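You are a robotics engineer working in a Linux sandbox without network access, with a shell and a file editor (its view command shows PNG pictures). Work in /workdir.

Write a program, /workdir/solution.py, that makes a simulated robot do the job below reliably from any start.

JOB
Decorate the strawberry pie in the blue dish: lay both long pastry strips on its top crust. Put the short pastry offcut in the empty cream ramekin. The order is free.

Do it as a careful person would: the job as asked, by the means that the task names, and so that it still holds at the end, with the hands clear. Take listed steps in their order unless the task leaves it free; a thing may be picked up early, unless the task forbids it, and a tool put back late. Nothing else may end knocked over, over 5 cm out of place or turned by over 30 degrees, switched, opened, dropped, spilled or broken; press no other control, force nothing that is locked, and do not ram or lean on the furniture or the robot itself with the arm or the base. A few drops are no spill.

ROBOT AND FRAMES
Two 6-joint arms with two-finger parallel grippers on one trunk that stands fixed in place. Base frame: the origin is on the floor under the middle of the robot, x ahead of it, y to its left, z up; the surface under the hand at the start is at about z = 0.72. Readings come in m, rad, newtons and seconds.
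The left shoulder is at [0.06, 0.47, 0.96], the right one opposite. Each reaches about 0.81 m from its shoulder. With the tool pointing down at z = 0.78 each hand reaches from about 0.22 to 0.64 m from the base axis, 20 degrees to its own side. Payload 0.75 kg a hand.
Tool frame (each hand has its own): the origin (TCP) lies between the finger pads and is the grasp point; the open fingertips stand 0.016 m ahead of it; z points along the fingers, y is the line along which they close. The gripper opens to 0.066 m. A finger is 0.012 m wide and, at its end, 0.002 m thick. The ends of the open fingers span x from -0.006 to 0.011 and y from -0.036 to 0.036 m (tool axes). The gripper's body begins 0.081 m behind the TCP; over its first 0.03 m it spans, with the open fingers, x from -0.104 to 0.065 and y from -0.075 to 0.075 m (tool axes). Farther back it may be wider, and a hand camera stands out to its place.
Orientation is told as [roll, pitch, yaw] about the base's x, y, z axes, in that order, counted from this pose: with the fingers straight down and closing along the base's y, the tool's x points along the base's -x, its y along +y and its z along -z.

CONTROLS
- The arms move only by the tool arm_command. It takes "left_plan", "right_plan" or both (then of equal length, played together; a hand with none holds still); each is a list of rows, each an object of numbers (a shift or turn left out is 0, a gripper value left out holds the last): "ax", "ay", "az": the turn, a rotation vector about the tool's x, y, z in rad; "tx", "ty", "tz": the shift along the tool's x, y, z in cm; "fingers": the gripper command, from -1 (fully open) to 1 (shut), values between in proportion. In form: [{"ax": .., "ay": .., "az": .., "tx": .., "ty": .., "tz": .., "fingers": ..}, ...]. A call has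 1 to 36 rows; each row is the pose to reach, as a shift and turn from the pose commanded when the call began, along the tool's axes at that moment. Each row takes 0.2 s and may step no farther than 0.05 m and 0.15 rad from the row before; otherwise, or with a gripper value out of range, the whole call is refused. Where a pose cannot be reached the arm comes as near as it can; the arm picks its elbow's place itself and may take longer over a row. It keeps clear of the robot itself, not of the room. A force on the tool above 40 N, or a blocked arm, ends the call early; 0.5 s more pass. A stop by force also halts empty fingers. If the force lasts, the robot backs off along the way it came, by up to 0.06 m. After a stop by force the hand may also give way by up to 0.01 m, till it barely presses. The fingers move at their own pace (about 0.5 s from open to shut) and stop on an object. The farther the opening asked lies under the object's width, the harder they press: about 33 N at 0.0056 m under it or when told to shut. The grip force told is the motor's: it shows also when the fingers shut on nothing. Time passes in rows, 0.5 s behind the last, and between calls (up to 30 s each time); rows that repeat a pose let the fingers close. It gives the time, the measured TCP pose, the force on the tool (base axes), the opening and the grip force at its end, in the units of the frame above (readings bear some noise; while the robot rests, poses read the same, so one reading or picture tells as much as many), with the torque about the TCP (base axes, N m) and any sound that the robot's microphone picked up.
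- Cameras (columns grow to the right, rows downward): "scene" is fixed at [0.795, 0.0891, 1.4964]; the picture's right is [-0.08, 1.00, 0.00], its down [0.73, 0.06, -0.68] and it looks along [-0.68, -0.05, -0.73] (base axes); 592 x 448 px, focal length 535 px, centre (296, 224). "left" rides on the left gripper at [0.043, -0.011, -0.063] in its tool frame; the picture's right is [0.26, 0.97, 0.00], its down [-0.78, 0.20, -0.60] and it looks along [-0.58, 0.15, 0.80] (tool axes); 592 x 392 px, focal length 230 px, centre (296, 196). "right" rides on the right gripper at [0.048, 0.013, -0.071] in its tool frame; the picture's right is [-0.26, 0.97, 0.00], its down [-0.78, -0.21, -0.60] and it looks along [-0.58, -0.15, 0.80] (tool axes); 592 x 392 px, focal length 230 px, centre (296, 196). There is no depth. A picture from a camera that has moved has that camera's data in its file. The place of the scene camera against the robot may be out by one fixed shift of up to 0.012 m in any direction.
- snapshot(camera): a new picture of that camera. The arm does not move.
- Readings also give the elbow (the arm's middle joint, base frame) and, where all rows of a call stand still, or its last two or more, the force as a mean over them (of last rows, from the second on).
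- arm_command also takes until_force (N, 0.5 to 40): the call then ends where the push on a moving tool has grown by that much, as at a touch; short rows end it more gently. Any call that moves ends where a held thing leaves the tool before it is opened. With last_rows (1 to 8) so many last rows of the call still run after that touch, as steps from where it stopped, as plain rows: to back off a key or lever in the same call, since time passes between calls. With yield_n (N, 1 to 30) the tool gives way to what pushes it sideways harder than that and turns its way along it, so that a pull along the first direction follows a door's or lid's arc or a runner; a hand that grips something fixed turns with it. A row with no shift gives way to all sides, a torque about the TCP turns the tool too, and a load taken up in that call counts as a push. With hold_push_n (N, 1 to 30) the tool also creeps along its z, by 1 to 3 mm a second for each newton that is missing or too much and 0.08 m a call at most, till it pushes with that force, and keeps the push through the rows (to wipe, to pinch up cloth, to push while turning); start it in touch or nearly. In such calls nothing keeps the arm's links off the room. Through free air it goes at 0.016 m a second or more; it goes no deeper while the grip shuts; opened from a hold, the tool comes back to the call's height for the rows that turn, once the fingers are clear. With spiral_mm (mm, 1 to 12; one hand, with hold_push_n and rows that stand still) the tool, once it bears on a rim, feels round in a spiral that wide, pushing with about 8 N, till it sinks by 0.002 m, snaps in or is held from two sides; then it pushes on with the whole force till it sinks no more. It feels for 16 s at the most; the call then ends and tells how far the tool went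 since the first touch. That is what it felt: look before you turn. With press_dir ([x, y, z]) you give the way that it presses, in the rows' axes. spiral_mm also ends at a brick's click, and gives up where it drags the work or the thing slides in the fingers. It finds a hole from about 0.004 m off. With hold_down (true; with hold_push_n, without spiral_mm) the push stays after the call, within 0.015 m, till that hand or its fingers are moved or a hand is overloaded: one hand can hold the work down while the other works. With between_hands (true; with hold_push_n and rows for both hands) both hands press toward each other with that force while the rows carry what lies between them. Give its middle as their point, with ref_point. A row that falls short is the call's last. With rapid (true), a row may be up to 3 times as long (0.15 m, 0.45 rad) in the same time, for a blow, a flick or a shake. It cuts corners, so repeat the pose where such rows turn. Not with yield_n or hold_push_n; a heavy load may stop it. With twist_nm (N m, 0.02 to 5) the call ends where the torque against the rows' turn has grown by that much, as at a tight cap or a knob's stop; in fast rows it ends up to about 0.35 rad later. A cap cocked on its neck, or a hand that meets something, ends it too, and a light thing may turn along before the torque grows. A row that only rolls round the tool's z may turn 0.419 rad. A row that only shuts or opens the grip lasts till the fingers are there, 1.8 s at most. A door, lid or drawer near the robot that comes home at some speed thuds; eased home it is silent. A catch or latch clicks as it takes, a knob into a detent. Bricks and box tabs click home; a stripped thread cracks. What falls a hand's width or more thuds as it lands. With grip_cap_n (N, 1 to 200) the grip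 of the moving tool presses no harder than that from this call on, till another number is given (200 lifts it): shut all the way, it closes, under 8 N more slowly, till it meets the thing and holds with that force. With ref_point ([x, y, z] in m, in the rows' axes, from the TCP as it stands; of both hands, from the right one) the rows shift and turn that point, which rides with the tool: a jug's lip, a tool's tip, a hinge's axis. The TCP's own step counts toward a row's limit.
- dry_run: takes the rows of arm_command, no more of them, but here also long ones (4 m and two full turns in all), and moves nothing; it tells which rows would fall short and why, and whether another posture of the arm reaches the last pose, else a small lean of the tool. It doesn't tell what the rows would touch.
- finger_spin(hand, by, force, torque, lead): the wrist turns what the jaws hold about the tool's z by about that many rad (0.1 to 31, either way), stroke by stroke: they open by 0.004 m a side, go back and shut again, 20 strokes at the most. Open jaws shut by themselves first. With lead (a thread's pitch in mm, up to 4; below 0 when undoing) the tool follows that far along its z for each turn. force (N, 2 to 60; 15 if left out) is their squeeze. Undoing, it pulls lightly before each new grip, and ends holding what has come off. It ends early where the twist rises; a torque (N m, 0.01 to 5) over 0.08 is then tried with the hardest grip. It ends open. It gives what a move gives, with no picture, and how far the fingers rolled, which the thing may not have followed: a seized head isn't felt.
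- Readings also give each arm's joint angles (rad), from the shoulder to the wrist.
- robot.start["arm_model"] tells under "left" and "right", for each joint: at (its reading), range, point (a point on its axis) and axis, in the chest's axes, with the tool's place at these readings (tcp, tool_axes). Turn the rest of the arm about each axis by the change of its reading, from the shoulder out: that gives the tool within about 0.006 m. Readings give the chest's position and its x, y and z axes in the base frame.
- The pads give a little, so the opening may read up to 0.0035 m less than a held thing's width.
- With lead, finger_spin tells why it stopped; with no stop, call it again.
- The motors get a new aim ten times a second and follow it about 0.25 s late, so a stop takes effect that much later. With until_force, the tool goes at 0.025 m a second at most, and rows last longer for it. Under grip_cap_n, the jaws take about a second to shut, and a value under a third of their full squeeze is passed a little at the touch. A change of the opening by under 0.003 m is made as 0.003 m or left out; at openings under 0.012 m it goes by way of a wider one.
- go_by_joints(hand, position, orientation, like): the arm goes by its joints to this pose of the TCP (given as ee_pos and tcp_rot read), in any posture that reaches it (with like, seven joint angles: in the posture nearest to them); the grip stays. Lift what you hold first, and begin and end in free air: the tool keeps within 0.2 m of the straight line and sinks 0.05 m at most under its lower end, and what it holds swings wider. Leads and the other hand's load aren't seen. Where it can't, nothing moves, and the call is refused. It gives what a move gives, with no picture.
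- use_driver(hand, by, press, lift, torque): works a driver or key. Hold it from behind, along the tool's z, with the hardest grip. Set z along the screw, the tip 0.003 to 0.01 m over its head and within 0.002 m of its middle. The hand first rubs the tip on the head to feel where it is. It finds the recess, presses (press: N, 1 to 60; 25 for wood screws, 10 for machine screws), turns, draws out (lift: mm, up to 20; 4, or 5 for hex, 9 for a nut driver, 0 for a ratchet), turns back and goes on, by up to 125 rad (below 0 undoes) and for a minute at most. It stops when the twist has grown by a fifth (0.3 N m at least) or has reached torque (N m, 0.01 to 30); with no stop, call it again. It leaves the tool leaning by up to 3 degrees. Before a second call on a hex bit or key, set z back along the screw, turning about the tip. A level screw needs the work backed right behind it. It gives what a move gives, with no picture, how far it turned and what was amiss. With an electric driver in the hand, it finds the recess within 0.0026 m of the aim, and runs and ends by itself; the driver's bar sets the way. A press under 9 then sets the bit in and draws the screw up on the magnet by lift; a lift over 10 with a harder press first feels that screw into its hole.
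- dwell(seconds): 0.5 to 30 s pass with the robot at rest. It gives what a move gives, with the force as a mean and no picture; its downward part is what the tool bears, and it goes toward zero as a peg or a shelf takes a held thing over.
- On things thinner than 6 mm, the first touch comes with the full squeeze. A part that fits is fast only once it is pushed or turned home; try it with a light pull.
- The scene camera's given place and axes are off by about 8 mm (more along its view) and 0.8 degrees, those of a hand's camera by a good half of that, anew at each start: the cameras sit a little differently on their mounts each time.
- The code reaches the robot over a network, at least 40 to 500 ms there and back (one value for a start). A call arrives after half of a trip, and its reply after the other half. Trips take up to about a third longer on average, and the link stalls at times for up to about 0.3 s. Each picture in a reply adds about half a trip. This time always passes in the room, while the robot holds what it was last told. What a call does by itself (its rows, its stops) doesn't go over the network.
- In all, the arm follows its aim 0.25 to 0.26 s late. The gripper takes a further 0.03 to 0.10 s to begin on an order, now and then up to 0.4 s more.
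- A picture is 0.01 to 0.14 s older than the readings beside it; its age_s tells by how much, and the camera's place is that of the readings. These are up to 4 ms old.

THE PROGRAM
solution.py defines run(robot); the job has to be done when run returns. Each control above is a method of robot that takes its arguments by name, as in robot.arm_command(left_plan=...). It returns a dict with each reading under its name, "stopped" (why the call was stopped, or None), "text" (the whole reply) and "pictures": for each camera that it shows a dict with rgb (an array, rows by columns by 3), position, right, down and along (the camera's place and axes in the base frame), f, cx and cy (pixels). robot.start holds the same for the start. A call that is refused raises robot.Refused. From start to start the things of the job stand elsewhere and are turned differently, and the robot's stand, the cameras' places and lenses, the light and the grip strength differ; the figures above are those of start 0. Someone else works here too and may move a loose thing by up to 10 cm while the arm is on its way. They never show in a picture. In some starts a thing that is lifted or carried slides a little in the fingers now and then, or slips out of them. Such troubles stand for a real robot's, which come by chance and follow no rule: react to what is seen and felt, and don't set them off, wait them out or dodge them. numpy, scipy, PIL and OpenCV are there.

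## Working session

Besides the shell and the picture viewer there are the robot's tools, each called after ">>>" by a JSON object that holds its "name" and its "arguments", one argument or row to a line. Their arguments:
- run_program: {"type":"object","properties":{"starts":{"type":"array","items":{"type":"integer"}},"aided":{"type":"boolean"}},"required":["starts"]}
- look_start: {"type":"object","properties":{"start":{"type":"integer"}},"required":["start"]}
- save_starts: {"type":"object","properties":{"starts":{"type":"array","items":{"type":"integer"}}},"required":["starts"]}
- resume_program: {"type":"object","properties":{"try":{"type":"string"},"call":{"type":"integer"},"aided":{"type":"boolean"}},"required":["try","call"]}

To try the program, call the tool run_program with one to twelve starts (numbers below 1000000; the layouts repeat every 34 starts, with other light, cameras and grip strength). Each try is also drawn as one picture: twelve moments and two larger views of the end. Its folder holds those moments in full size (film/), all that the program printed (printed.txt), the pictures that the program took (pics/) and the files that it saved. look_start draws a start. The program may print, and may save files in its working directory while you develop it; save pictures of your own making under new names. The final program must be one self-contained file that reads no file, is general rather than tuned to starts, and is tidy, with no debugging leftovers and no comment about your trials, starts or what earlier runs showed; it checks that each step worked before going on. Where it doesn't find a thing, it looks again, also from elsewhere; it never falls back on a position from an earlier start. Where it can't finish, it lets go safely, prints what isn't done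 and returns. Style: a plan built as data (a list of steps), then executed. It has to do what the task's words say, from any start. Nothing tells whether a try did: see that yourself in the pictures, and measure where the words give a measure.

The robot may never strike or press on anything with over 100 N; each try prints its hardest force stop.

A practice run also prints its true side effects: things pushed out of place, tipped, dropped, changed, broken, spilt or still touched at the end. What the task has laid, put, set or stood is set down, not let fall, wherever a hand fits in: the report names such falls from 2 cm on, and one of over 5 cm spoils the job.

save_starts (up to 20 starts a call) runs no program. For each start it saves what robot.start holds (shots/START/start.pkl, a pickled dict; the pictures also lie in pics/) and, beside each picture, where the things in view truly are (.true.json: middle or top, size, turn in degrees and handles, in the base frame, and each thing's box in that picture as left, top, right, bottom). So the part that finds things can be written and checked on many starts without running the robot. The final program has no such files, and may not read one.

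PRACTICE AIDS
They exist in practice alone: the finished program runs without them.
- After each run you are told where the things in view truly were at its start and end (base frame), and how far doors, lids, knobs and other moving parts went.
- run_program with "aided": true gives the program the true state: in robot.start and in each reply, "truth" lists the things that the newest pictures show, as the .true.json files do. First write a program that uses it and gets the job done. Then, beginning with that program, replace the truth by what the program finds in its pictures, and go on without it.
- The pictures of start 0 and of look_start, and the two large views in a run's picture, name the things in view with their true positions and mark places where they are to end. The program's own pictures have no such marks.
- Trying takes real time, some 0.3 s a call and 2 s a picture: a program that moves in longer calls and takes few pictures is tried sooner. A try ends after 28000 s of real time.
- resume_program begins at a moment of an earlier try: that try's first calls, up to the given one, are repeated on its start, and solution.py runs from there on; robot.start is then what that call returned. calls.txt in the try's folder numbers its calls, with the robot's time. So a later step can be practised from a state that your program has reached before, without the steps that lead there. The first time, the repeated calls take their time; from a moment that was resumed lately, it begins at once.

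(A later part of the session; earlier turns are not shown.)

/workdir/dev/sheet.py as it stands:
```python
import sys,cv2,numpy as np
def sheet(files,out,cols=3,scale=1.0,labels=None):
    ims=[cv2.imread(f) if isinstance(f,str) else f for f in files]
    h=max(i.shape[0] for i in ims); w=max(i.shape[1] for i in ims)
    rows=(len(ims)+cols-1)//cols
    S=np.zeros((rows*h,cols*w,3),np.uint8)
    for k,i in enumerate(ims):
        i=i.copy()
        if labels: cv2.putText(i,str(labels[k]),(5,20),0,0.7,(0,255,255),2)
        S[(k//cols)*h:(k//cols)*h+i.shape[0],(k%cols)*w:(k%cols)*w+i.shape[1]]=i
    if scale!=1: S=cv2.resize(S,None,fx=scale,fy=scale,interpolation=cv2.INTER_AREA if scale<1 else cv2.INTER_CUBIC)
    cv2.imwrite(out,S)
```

View /workdir/dev/view/sc0.png

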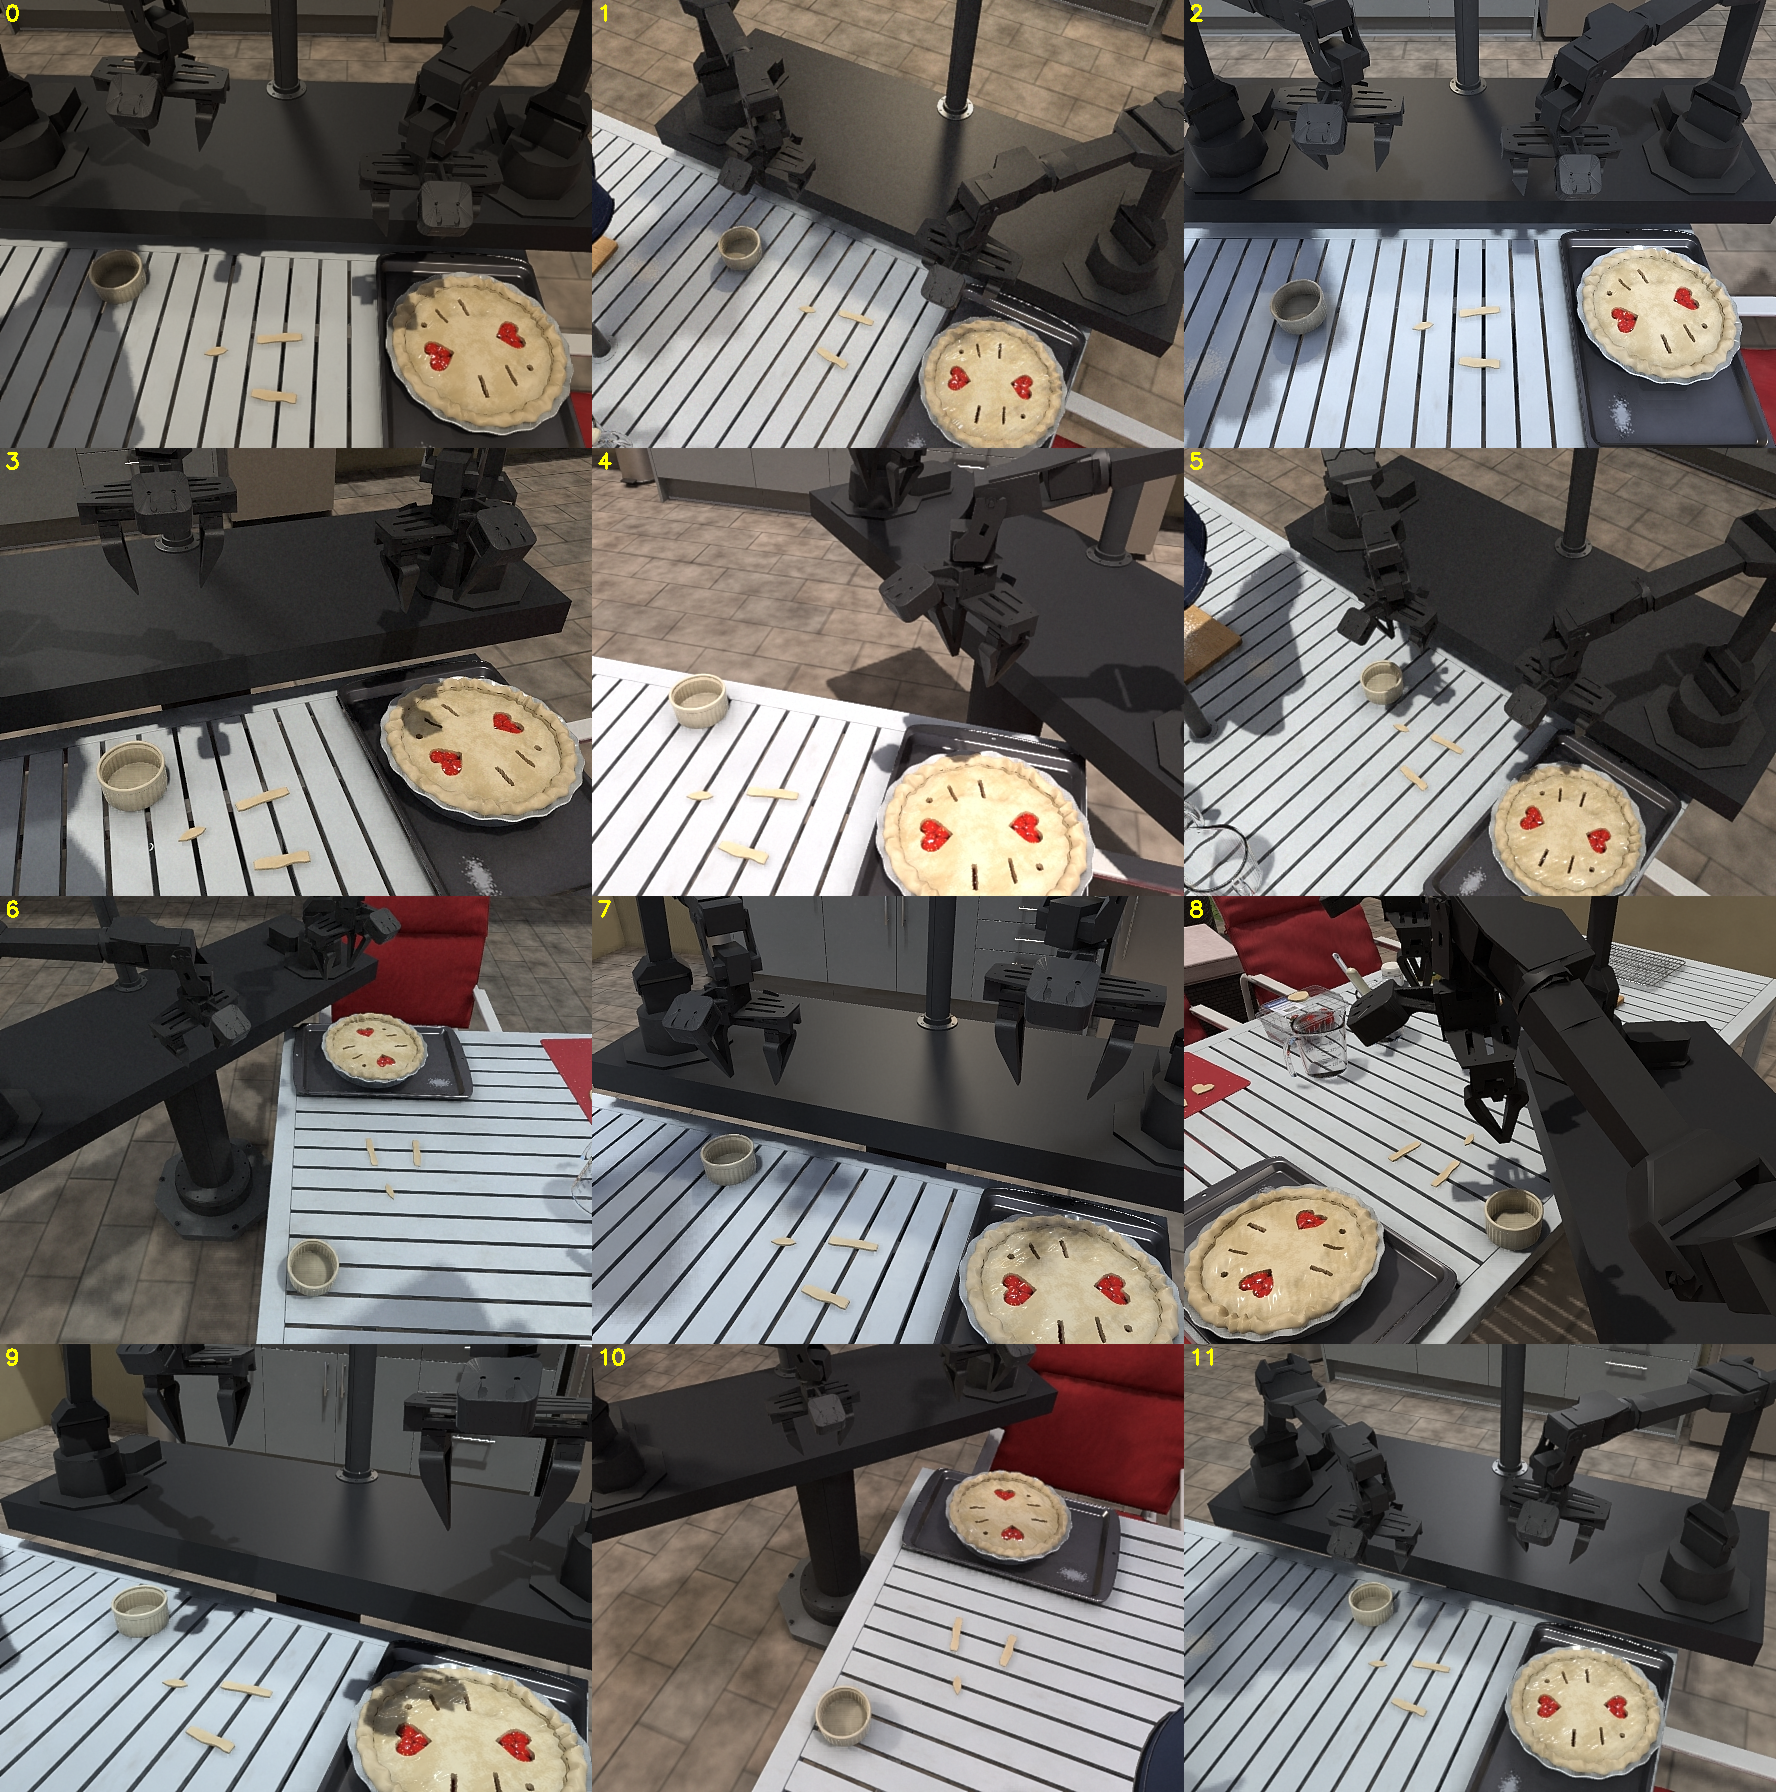

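View /workdir/dev/view/sc1.png

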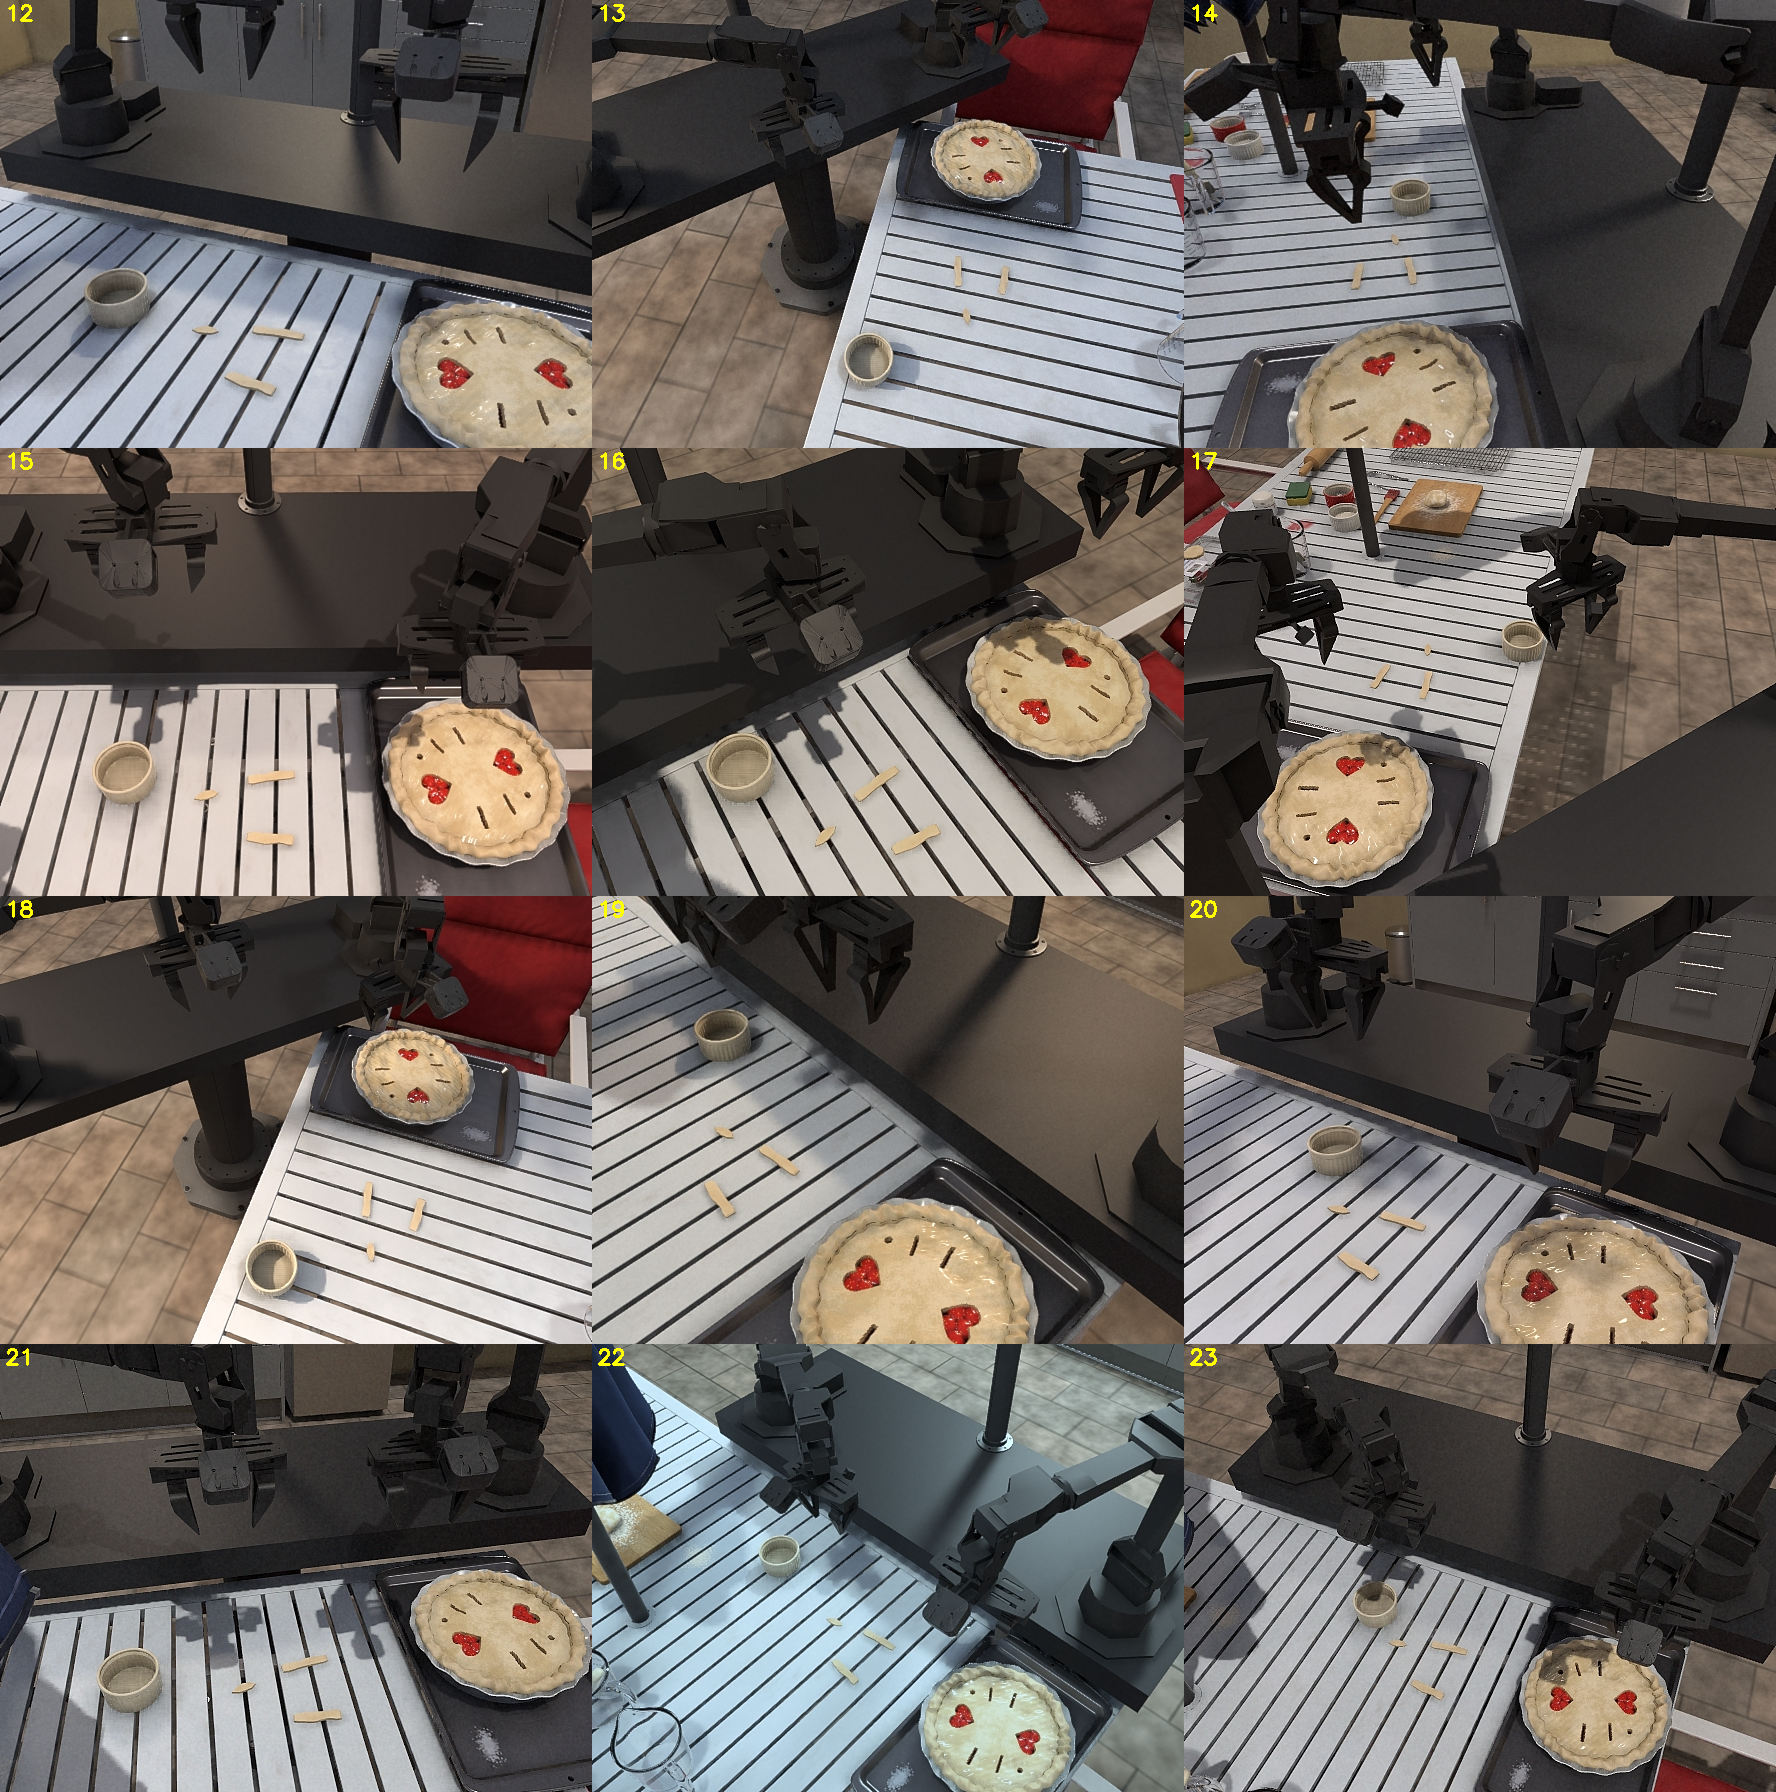

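View /workdir/dev/view/sc2.png

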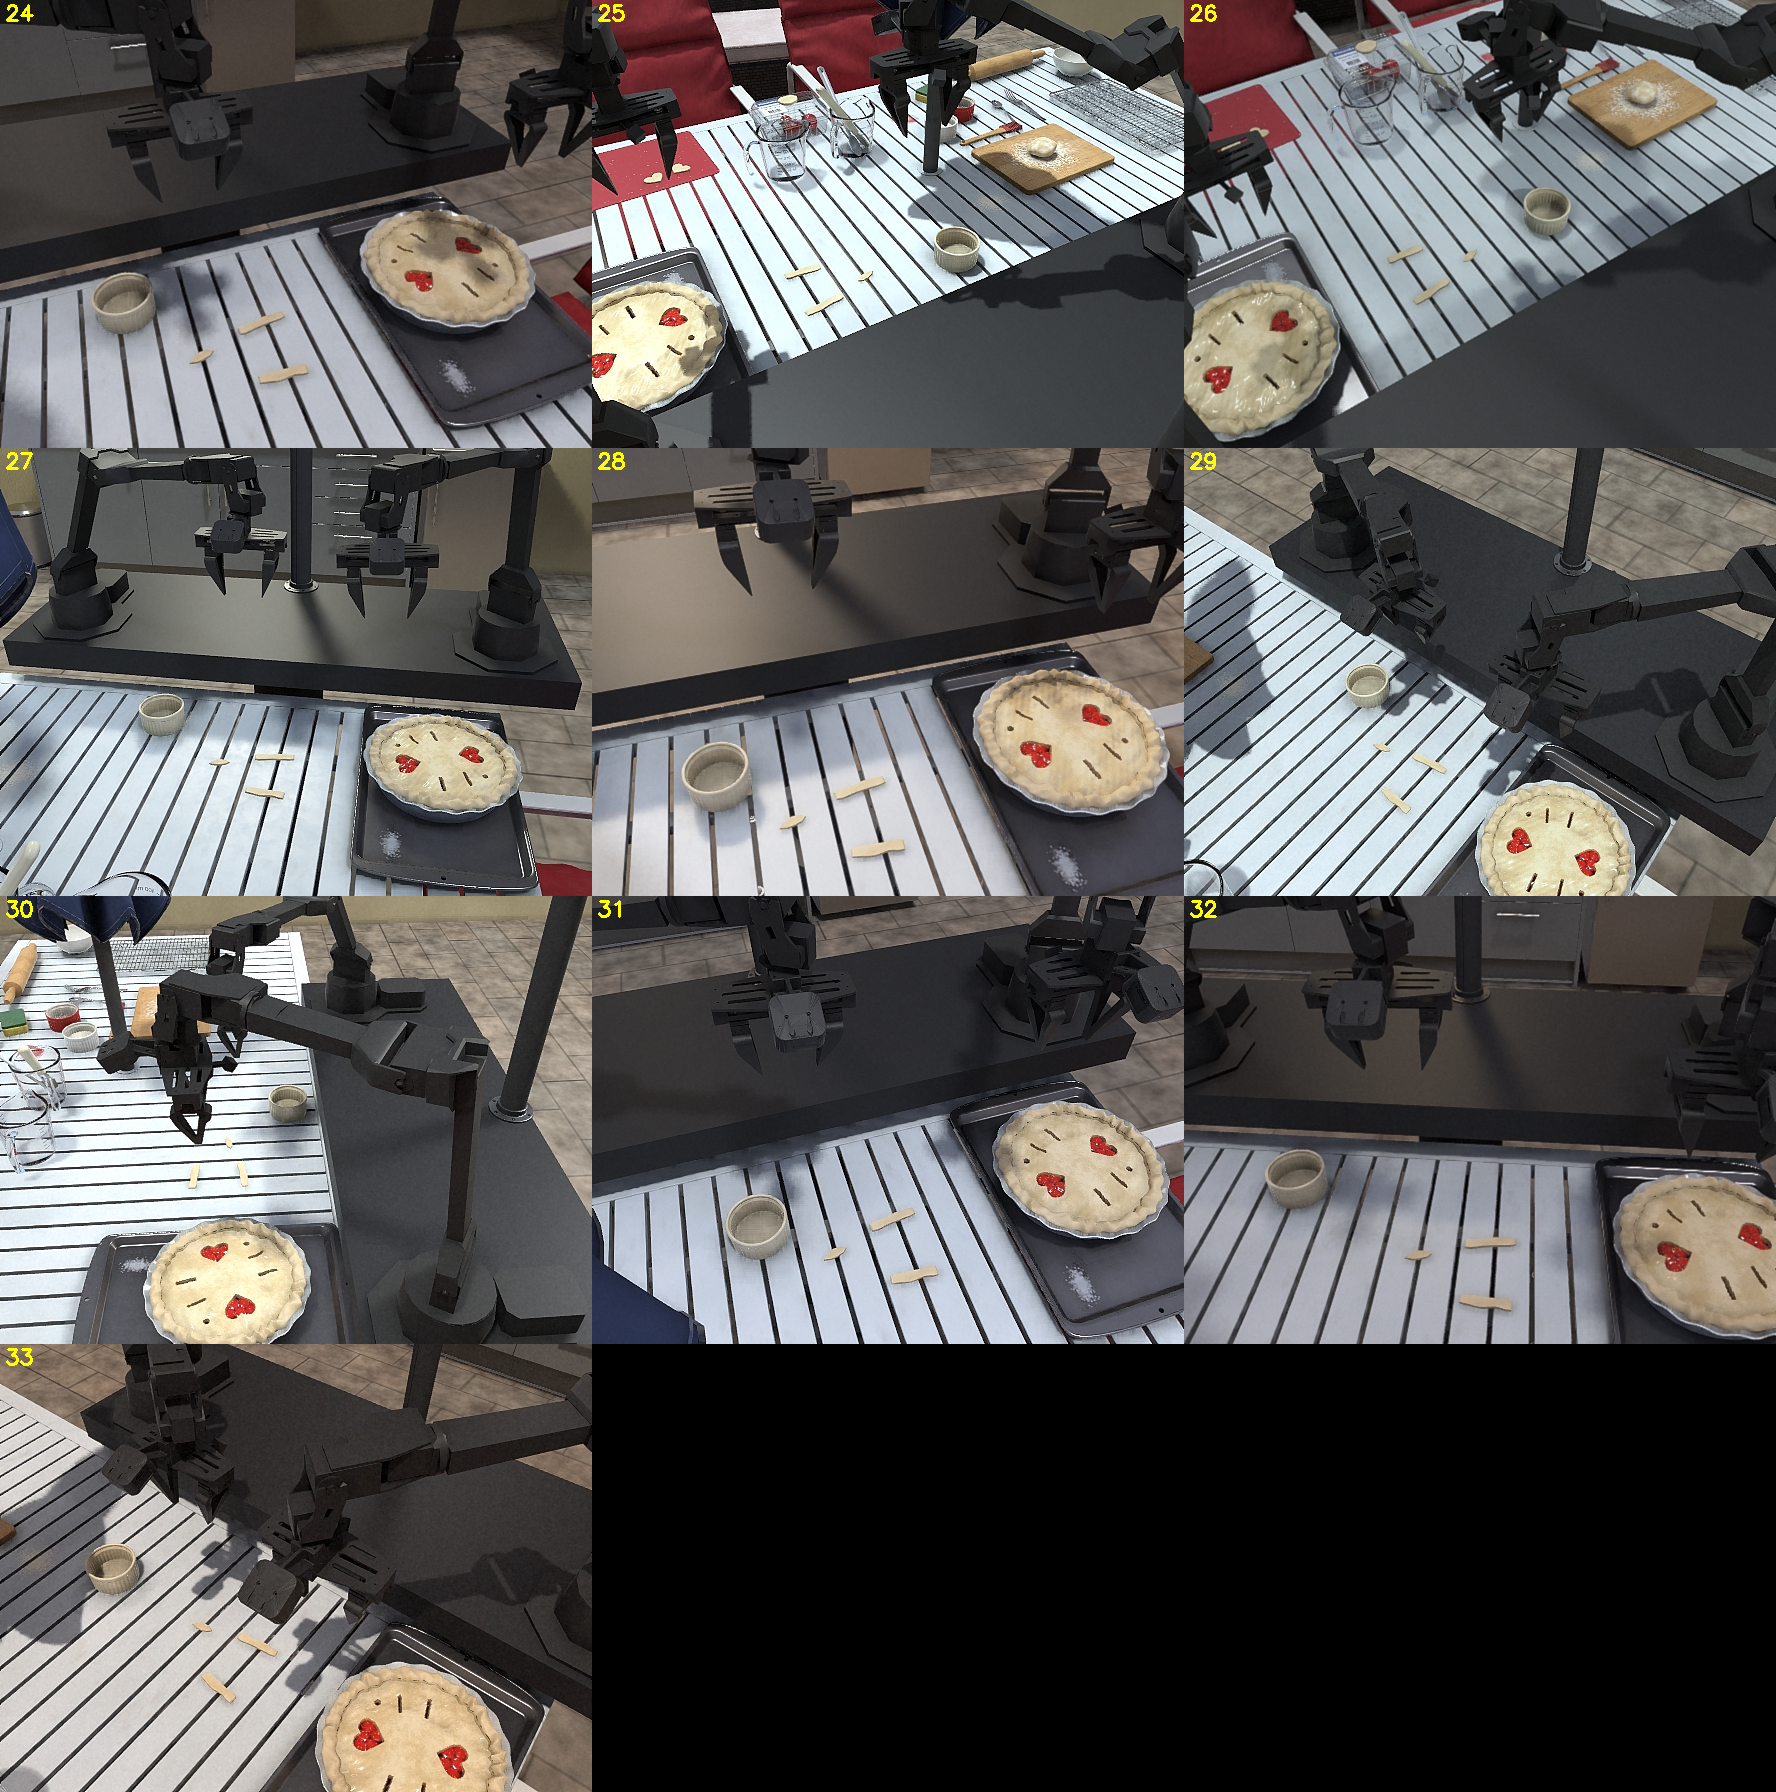

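```bash
cd /workdir; python3 -c "
import sys; sys.path.insert(0,'dev')
from sheet import *
ss=[1,4,8,10,22,25]
f=[];l=[]
for s in ss:
    for c in ['left','right']: f.append(f'shots/{s}/pics/000_{c}.png'); l.append(f'{s} {c}')
sheet(f,'dev/view/h0.png',3,1,l)
import pickle,json
for s in range(34):
    d=pickle.load(open(f'shots/{s}/start.pkl','rb'))
    p=d['pictures']
    print(s,d['left_ee_pos'],d['left_tcp_rot'],d['right_ee_pos'],d['right_tcp_rot'],d['chest position'][2],p['scene']['position'],p['scene']['f'],p['left']['f'],p['right']['f'], d['arm_model']['left']['point'][1])
for s in [4,8]:
    for th in json.load(open(f'shots/{s}/pics/000_scene.true.json'))['things']: print(th)
"
```

```text
0 [0.3603, 0.2131, 1.0131] [0.005, 0.007, 0.0] [0.2743, -0.0944, 1.0751] [-0.012, 0.007, -0.002] 0.96 [0.795  0.0891 1.4964] 535.3 229.5 229.5 [0.06, 0.47, 0.0]
1 [0.3772, 0.242, 1.0705] [0.007, 0.009, -0.002] [0.3262, -0.1373, 1.031] [-0.01, 0.009, 0.0] 0.96 [0.8452 0.3466 1.8531] 615.4 229.5 229.5 [0.06, 0.47, 0.0]
2 [0.3298, 0.1285, 1.0118] [0.007, 0.009, -0.004] [0.3238, -0.142, 1.0642] [-0.011, 0.008, 0.002] 0.96 [0.8317 0.0171 1.5029] 497.9 229.5 229.5 [0.06, 0.47, 0.0]
3 [0.3414, 0.2423, 1.0044] [0.009, 0.009, 0.0] [0.2853, -0.0516, 1.0427] [-0.011, 0.005, 0.002] 0.9599 [ 0.8537 -0.0743  1.3644] 595.9 229.5 229.5 [0.06, 0.47, 0.0]
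4 [0.3559, 0.2672, 0.979] [0.005, 0.009, -0.002] [0.2812, -0.0702, 1.0516] [-0.011, 0.005, 0.002] 0.9599 [0.7089 0.6737 1.3998] 578.4 229.5 229.5 [0.06, 0.47, 0.0]
5 [0.335, 0.3177, 1.0108] [0.005, 0.007, 0.0] [0.354, -0.0029, 0.9752] [-0.014, 0.007, 0.0] 0.96 [0.8176 0.5707 1.7929] 615.4 229.5 229.5 [0.06, 0.47, 0.0]
6 [0.3595, 0.2142, 1.0417] [0.009, 0.009, -0.002] [0.3396, -0.0987, 0.9943] [-0.009, 0.007, 0.003] 0.9602 [ 0.8676 -0.3689  1.4981] 426.2 229.5 229.5 [0.06, 0.47, 0.0]
7 [0.3817, 0.2756, 1.0737] [0.007, 0.01, 0.0] [0.3376, -0.1062, 0.9862] [-0.01, 0.007, 0.002] 0.96 [0.8617 0.2849 1.3392] 557.2 229.5 229.5 [0.06, 0.47, 0.0]
8 [0.2902, 0.0011, 1.0622] [0.01, 0.005, 0.0] [0.3609, -0.2991, 1.0752] [-0.005, 0.009, 0.002] 0.96 [0.3493 0.4761 1.3852] 570.5 229.5 229.5 [0.06, 0.47, 0.0]
9 [0.4043, 0.3197, 1.0734] [0.005, 0.011, 0.0] [0.285, -0.0542, 1.0636] [-0.012, 0.005, 0.002] 0.9599 [0.8705 0.344  1.287 ] 569.0 229.5 229.5 [0.06, 0.47, 0.0]
10 [0.354, 0.2232, 1.0294] [0.007, 0.007, 0.0] [0.3434, -0.0852, 0.9915] [-0.012, 0.009, 0.002] 0.9598 [ 1.0137 -0.2403  1.5051] 470.4 229.5 229.5 [0.06, 0.47, 0.0]
11 [0.3419, 0.2414, 1.0738] [0.008, 0.009, -0.002] [0.352, -0.0367, 0.9767] [-0.01, 0.007, 0.002] 0.96 [1.025  0.3901 1.6612] 615.4 229.5 229.5 [0.06, 0.47, 0.0]
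12 [0.362, 0.2105, 1.0374] [0.009, 0.007, 0.0] [0.2851, -0.0537, 1.0814] [-0.01, 0.005, 0.0] 0.9601 [0.9315 0.276  1.3018] 581.7 229.5 229.5 [0.06, 0.47, 0.0]
13 [0.3463, 0.2919, 1.0635] [0.005, 0.007, 0.0] [0.3426, -0.0874, 0.9988] [-0.009, 0.009, 0.002] 0.96 [ 0.8499 -0.244   1.5486] 421.1 229.5 229.5 [0.06, 0.47, 0.0]
14 [0.3852, 0.2829, 1.0712] [0.005, 0.01, -0.002] [0.2869, -0.0445, 1.0803] [-0.012, 0.005, 0.0] 0.9599 [0.3176 0.6948 1.3291] 457.8 229.5 229.5 [0.06, 0.47, 0.0]
15 [0.3596, 0.2615, 0.9821] [0.005, 0.007, -0.002] [0.279, -0.0801, 1.0701] [-0.011, 0.005, 0.0] 0.96 [0.7532 0.0646 1.5307] 560.1 229.5 229.5 [0.06, 0.47, 0.0]
16 [0.3723, 0.3996, 1.0725] [0.004, 0.01, -0.002] [0.2886, 0.0216, 0.9824] [-0.014, 0.007, 0.002] 0.9601 [ 0.7182 -0.1211  1.5006] 615.4 229.5 229.5 [0.06, 0.47, 0.0]
17 [0.4719, 0.3511, 1.0008] [0.004, 0.012, -0.002] [0.3524, -0.0282, 0.9743] [-0.012, 0.007, 0.004] 0.96 [-0.0592  0.3726  1.4846] 495.2 229.5 229.5 [0.06, 0.47, 0.0]
18 [0.3878, 0.2455, 0.9923] [0.007, 0.01, 0.0] [0.2866, -0.0451, 1.0701] [-0.012, 0.007, 0.002] 0.96 [ 0.8314 -0.1557  1.5455] 438.1 229.5 229.5 [0.06, 0.47, 0.0]
19 [0.3114, 0.1698, 1.0688] [0.01, 0.007, -0.002] [0.3453, -0.0791, 1.0261] [-0.012, 0.009, 0.0] 0.96 [0.6033 0.5415 1.4013] 603.8 229.5 229.5 [0.06, 0.47, 0.0]
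20 [0.4197, 0.3056, 0.9765] [0.005, 0.011, -0.002] [0.3511, -0.0428, 1.0275] [-0.013, 0.009, 0.002] 0.9601 [0.8098 0.4323 1.2915] 536.4 229.5 229.5 [0.06, 0.47, 0.0]
21 [0.3767, 0.182, 1.0123] [0.009, 0.009, -0.002] [0.3468, -0.0694, 1.0119] [-0.012, 0.009, 0.002] 0.9599 [ 0.897  -0.0671  1.403 ] 547.3 229.5 229.5 [0.06, 0.47, 0.0]
22 [0.385, 0.3665, 1.0535] [0.005, 0.009, 0.0] [0.3537, -0.0047, 0.9864] [-0.009, 0.007, 0.002] 0.9599 [0.8462 0.624  1.8025] 615.4 229.5 229.5 [0.06, 0.47, 0.0]
23 [0.3922, 0.3677, 1.038] [0.004, 0.01, -0.002] [0.3489, -0.0612, 1.0183] [-0.011, 0.007, 0.0] 0.9599 [0.9094 0.3367 1.7966] 615.4 229.5 229.5 [0.06, 0.47, 0.0]
24 [0.435, 0.3952, 0.9983] [0.003, 0.009, -0.003] [0.3509, -0.0482, 0.9958] [-0.012, 0.007, 0.0] 0.9599 [ 0.8796 -0.1122  1.3522] 516.6 229.5 229.5 [0.06, 0.47, 0.0]
25 [0.4071, 0.3594, 1.0367] [0.002, 0.009, -0.002] [0.2894, -0.0214, 1.0793] [-0.012, 0.007, 0.0] 0.9601 [-0.2924  0.3705  1.4464] 539.2 229.5 229.5 [0.06, 0.47, 0.0]
26 [0.4297, 0.3698, 0.9932] [0.002, 0.01, 0.0] [0.3519, -0.0388, 1.0281] [-0.011, 0.009, 0.002] 0.9599 [-0.1511  0.3592  1.5451] 551.1 229.5 229.5 [0.06, 0.47, 0.0]
27 [0.3592, 0.2152, 1.053] [0.009, 0.007, -0.002] [0.2872, -0.0389, 1.0429] [-0.012, 0.007, 0.0] 0.96 [1.2365 0.2006 1.4544] 615.4 229.5 229.5 [0.06, 0.47, 0.0]
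28 [0.3782, 0.3596, 1.0105] [0.003, 0.007, 0.0] [0.2879, -0.0343, 1.0485] [-0.012, 0.007, 0.002] 0.9599 [ 0.8333 -0.0694  1.4133] 572.0 229.5 229.5 [0.06, 0.47, 0.0]
29 [0.3334, 0.2533, 1.0624] [0.007, 0.005, -0.001] [0.288, -0.0311, 1.0173] [-0.012, 0.005, 0.0] 0.96 [0.7902 0.494  1.7971] 615.4 229.5 229.5 [0.06, 0.47, 0.0]
30 [0.3967, 0.2746, 1.0654] [0.005, 0.007, 0.0] [0.3512, -0.0421, 1.0016] [-0.012, 0.009, 0.0] 0.96 [0.3023 0.9495 1.6141] 615.4 229.5 229.5 [0.06, 0.47, 0.0]
31 [0.3598, 0.3038, 1.0406] [0.005, 0.009, 0.0] [0.2886, -0.0286, 1.039] [-0.011, 0.007, 0.003] 0.9599 [ 0.7937 -0.0737  1.4738] 552.8 229.5 229.5 [0.06, 0.47, 0.0]
32 [0.453, 0.3171, 1.0135] [0.005, 0.012, -0.002] [0.353, -0.0323, 1.031] [-0.014, 0.007, -0.002] 0.9599 [0.9113 0.1094 1.403 ] 589.6 229.5 229.5 [0.06, 0.47, 0.0]
33 [0.3801, 0.1736, 1.0039] [0.007, 0.009, -0.002] [0.3415, -0.0917, 0.9753] [-0.012, 0.009, 0.002] 0.96 [0.707  0.3726 1.5095] 538.2 229.5 229.5 [0.06, 0.47, 0.0]
{'name': 'pastry offcut', 'centre': [0.671, 0.077, 0.722], 'corners': [[0.687, 0.068, 0.722], [0.66, 0.087, 0.721], [0.656, 0.086, 0.721], [0.687, 0.068, 0.722]], 'top_z': 0.724, 'box': [94, 343, 122, 352]}
{'name': 'ramekin', 'centre': [0.615, -0.098, 0.743], 'size': [0.09, 0.088, 0.046], 'yaw': 6.0, 'tilt': 0, 'foot_top_z': [0.72, 0.766], 'box': [77, 226, 136, 281]}
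{'name': 'pastry strip', 'centre': [0.581, 0.125, 0.722], 'corners': [[0.611, 0.11, 0.721], [0.555, 0.153, 0.721], [0.547, 0.146, 0.722], [0.604, 0.1, 0.723]], 'top_z': 0.724, 'box': [154, 339, 207, 352]}
{'name': 'strawberry pie', 'centre': [0.378, 0.36, 0.753], 'corners': [[0.473, 0.438, 0.771], [0.308, 0.462, 0.779], [0.282, 0.282, 0.772], [0.461, 0.264, 0.772]], 'top_z': 0.787, 'box': [290, 305, 495, 448]}
{'name': 'pastry strip', 'centre': [0.646, 0.201, 0.722], 'corners': [[0.634, 0.227, 0.723], [0.623, 0.218, 0.722], [0.669, 0.168, 0.721], [0.674, 0.179, 0.721]], 'top_z': 0.724, 'box': [126, 393, 177, 417]}
{'name': 'pie dish', 'centre': [0.38, 0.358, 0.751], 'size': [0.272, 0.272, 0.054], 'yaw': 45.0, 'tilt': 0, 'foot_top_z': [0.724, 0.778], 'box': [284, 302, 503, 448]}
{'name': 'baking sheet', 'centre': [0.396, 0.368, 0.729], 'size': [0.459, 0.27, 0.019], 'yaw': 45.0, 'tilt': 0, 'foot_top_z': [0.72, 0.739], 'handles': [[0.241, 0.213, 0.737], [0.55, 0.522, 0.737]], 'box': [259, 276, 495, 448]}
{'name': 'pastry offcut', 'centre': [0.289, -0.388, 0.722], 'corners': [[0.28, -0.404, 0.722], [0.299, -0.377, 0.721], [0.298, -0.373, 0.721], [0.28, -0.404, 0.722]], 'top_z': 0.724, 'box': [280, 238, 290, 250]}
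{'name': 'ramekin', 'centre': [0.242, -0.154, 0.743], 'size': [0.09, 0.088, 0.046], 'yaw': 97.0, 'tilt': 0, 'foot_top_z': [0.72, 0.766], 'box': [300, 292, 360, 354]}
{'name': 'pastry strip', 'centre': [0.337, -0.298, 0.722], 'corners': [[0.322, -0.328, 0.721], [0.365, -0.272, 0.721], [0.358, -0.264, 0.722], [0.312, -0.321, 0.723]], 'top_z': 0.724, 'box': [247, 264, 277, 292]}
{'name': 'strawberry pie', 'centre': [0.572, -0.096, 0.753], 'corners': [[0.651, -0.19, 0.771], [0.675, -0.025, 0.779], [0.495, 0.001, 0.772], [0.476, -0.178, 0.772]], 'top_z': 0.787, 'box': [0, 292, 195, 439]}
{'name': 'pastry strip', 'centre': [0.413, -0.364, 0.722], 'corners': [[0.439, -0.351, 0.723], [0.43, -0.341, 0.722], [0.38, -0.386, 0.721], [0.391, -0.391, 0.721]], 'top_z': 0.724, 'box': [204, 245, 237, 266]}
{'name': 'pie dish', 'centre': [0.57, -0.098, 0.751], 'size': [0.272, 0.272, 0.054], 'yaw': -45.0, 'tilt': 0, 'foot_top_z': [0.724, 0.778], 'box': [0, 288, 201, 447]}
```

View /workdir/dev/view/h0.png

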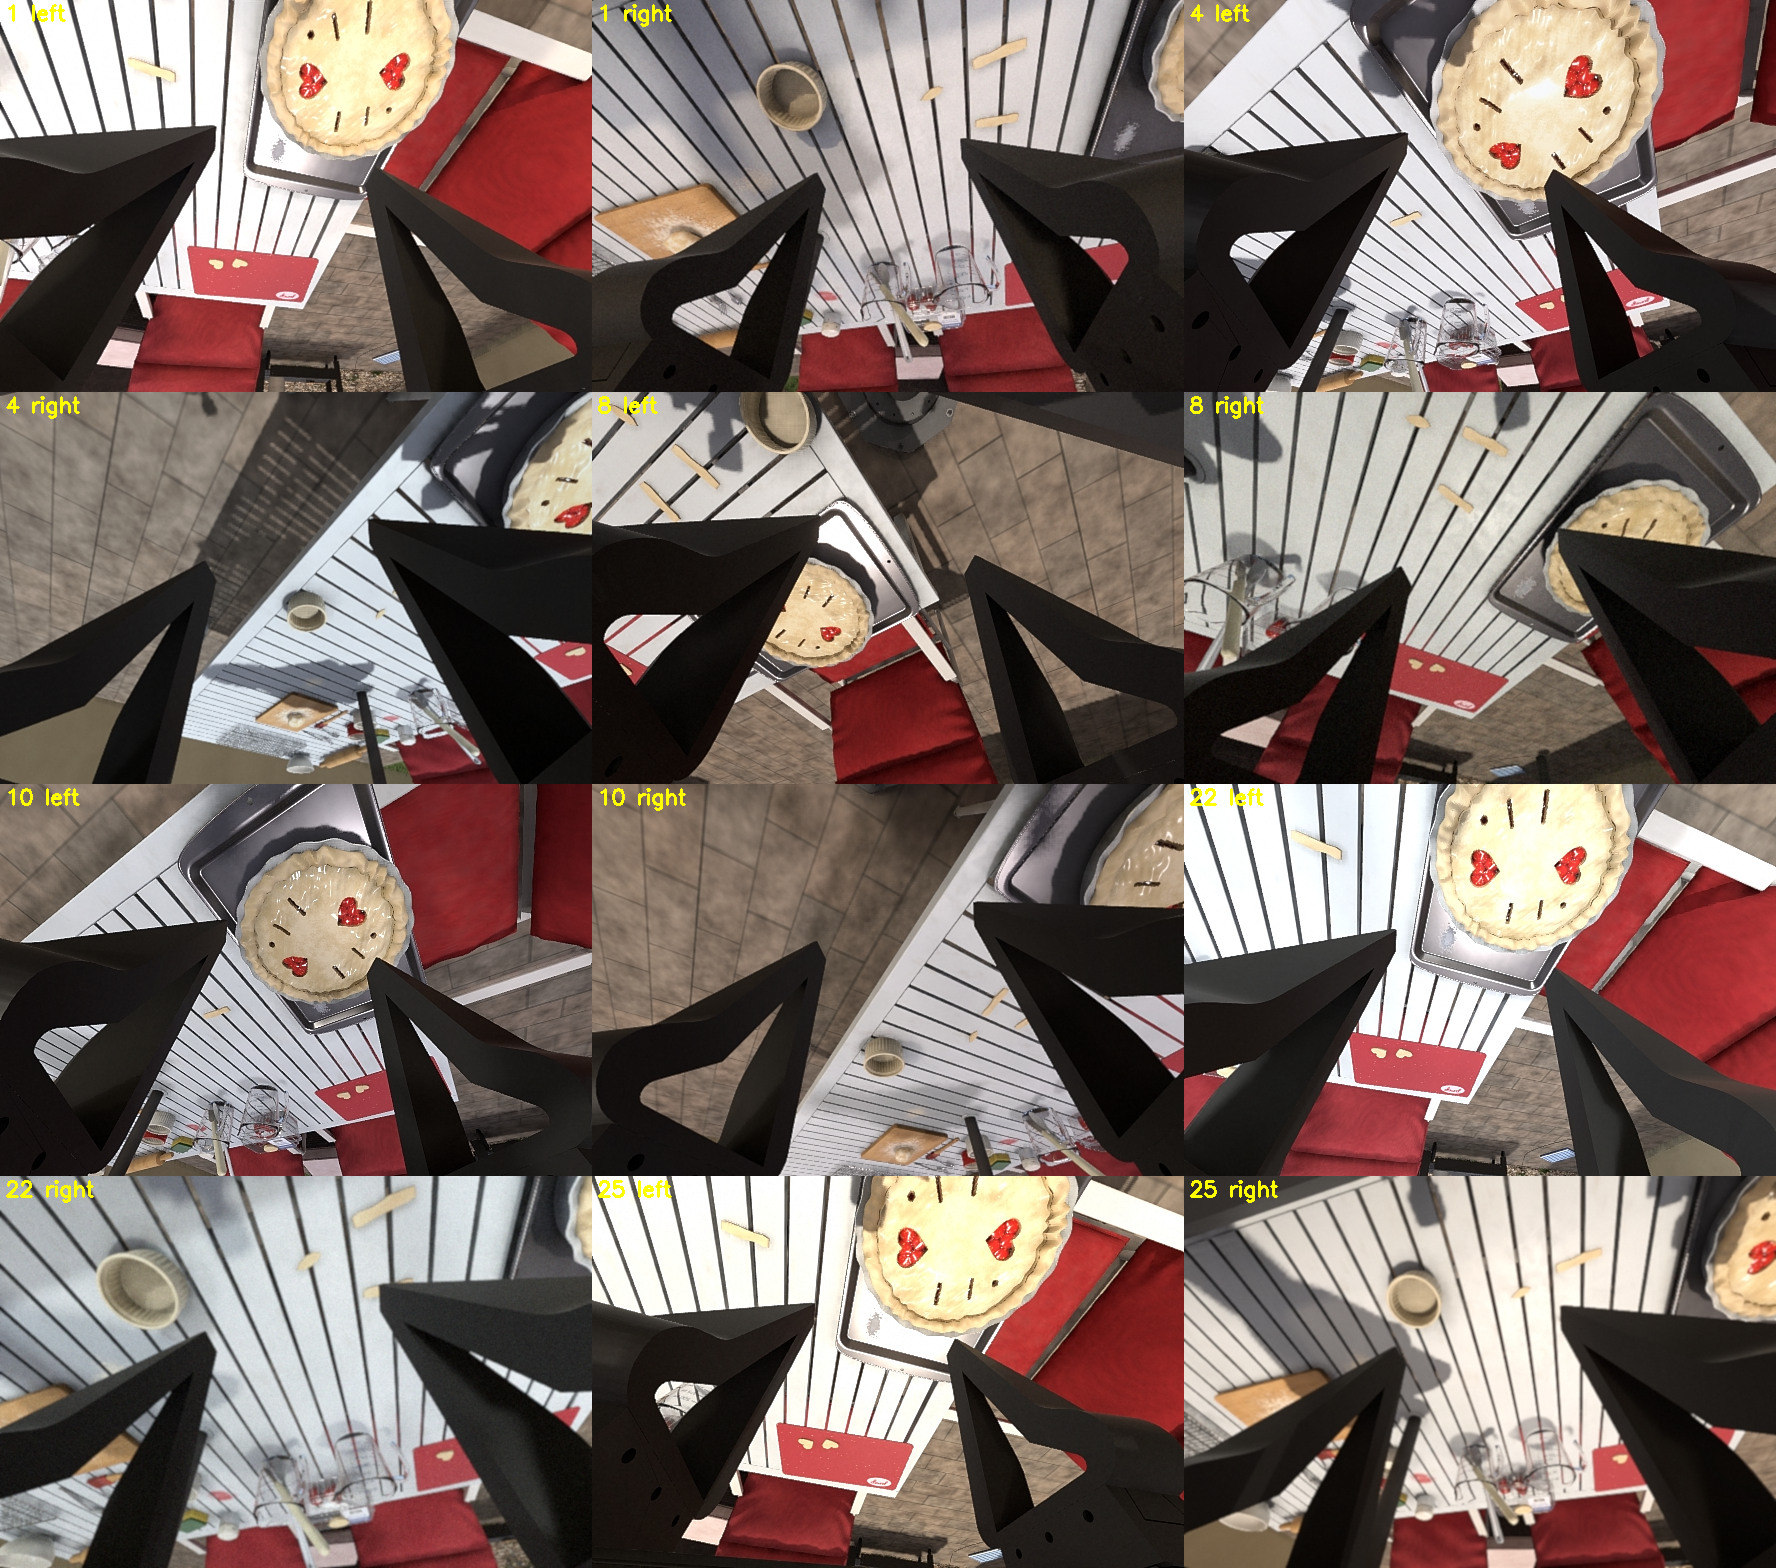

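```bash
cd /workdir; cat > dev/lib0.py <<'E'
import numpy as np, pickle, time
from scipy.spatial.transform import Rotation as Rot
DOWN=np.diag([-1.,1,-1])
def rot_of(rpy): return Rot.from_euler('xyz',rpy).as_matrix()@DOWN
class H:
    def __init__(s,robot):
        s.r=robot; s.last=robot.start; s.log=[('start',None,robot.start)]
    def pose(s,h): return np.array(s.last[h+'_ee_pos']),rot_of(s.last[h+'_tcp_rot'])
    def call(s,name,tag='',**k):
        t=time.time()
        r=getattr(s.r,name)(**k)
        s.log.append((tag or name,k,r))
        if name!='dry_run' and 'left_ee_pos' in r: s.last=r
        return r
    def show(s,h,tag=''):
        r=s.last
        print(tag,'t',r['time'],r[h+'_ee_pos'],r[h+'_tcp_rot'],'F',r[h+'_wrist_force'],'T',r[h+'_ft_torque'],'w',r[h+'_gripper_width'],r[h+'_grasp_force'],r['stopped'],list(r.get('pictures',{})))
    def rows(s,h,dp,dR=None,step=0.03,f=None,hold=0):
        p,R=s.pose(h)
        t=R.T@np.array(dp); w=np.zeros(3) if dR is None else Rot.from_matrix(R.T@dR@R).as_rotvec()
        n=int(max(1,np.ceil(np.linalg.norm(t)/step),np.ceil(np.linalg.norm(w)/0.13)))
        rows=[]
        for i in list(range(1,n+1))+[n]*hold:
            a=i/n
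            row=dict(zip(['tx','ty','tz','ax','ay','az'],map(float,list(t*a*100)+list(w*a))))
            if f is not None: row['fingers']=f
            rows.append(row)
        return rows
    def shift(s,h,dp,dR=None,step=0.03,f=None,hold=0,tag='',**k):
        r=s.call('arm_command',tag,**{h+'_plan':s.rows(h,dp,dR,step,f,hold)},**k); s.show(h,tag); return r
    def goto(s,h,P,R=None,**k):
        p,R0=s.pose(h)
        return s.shift(h,np.array(P)-p,None if R is None else R@R0.T,**k)
    def save(s):
        pickle.dump(s.log,open('log.pkl','wb'))
E
cat dev/lib0.py > solution.py; cat >> solution.py <<'E'
def run(robot):
    g=H(robot)
    try:
        h='left'
        R=rot_of([0,0,-np.pi/2+0.14])
        r=g.goto(h,[0.349,0.028,0.90],R,tag='over')
        print(r['text']); print({k:type(v) for k,v in r.items()})
        r=g.call('snapshot',camera='left'); print(r['text'],r.keys())
        r=g.call('snapshot',camera='scene')
        r=g.call('dry_run',left_plan=[{'tz':10}]); print(r)
        r=g.call('dry_run',left_plan=[{'tx':-40}]); print(r)
        g.goto(h,[0.349,0.028,0.82],R,tag='z82'); g.call('snapshot',camera='left')
        g.goto(h,[0.349,0.028,0.78],R,tag='z78'); g.call('snapshot',camera='left')
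        g.shift(h,[0,0,0],f=1,hold=3,tag='shut'); g.call('snapshot',camera='left')
        g.shift(h,[0,0,0],f=0,hold=3,tag='half'); g.call('snapshot',camera='left')
        g.goto(h,[0.349,0.028,0.76],R,tag='z76'); g.call('snapshot',camera='left')
        for i in range(18):
            g.shift(h,[0,0,-0.002],tag='dn%d'%i)
            if i%3==2: g.call('snapshot',camera='left')
        for i in range(8):
            g.shift(h,[0,0,0.002],tag='up%d'%i)
        g.shift(h,[0,0,0.1])
    finally: g.save()
E
```

```text
(no output)
```

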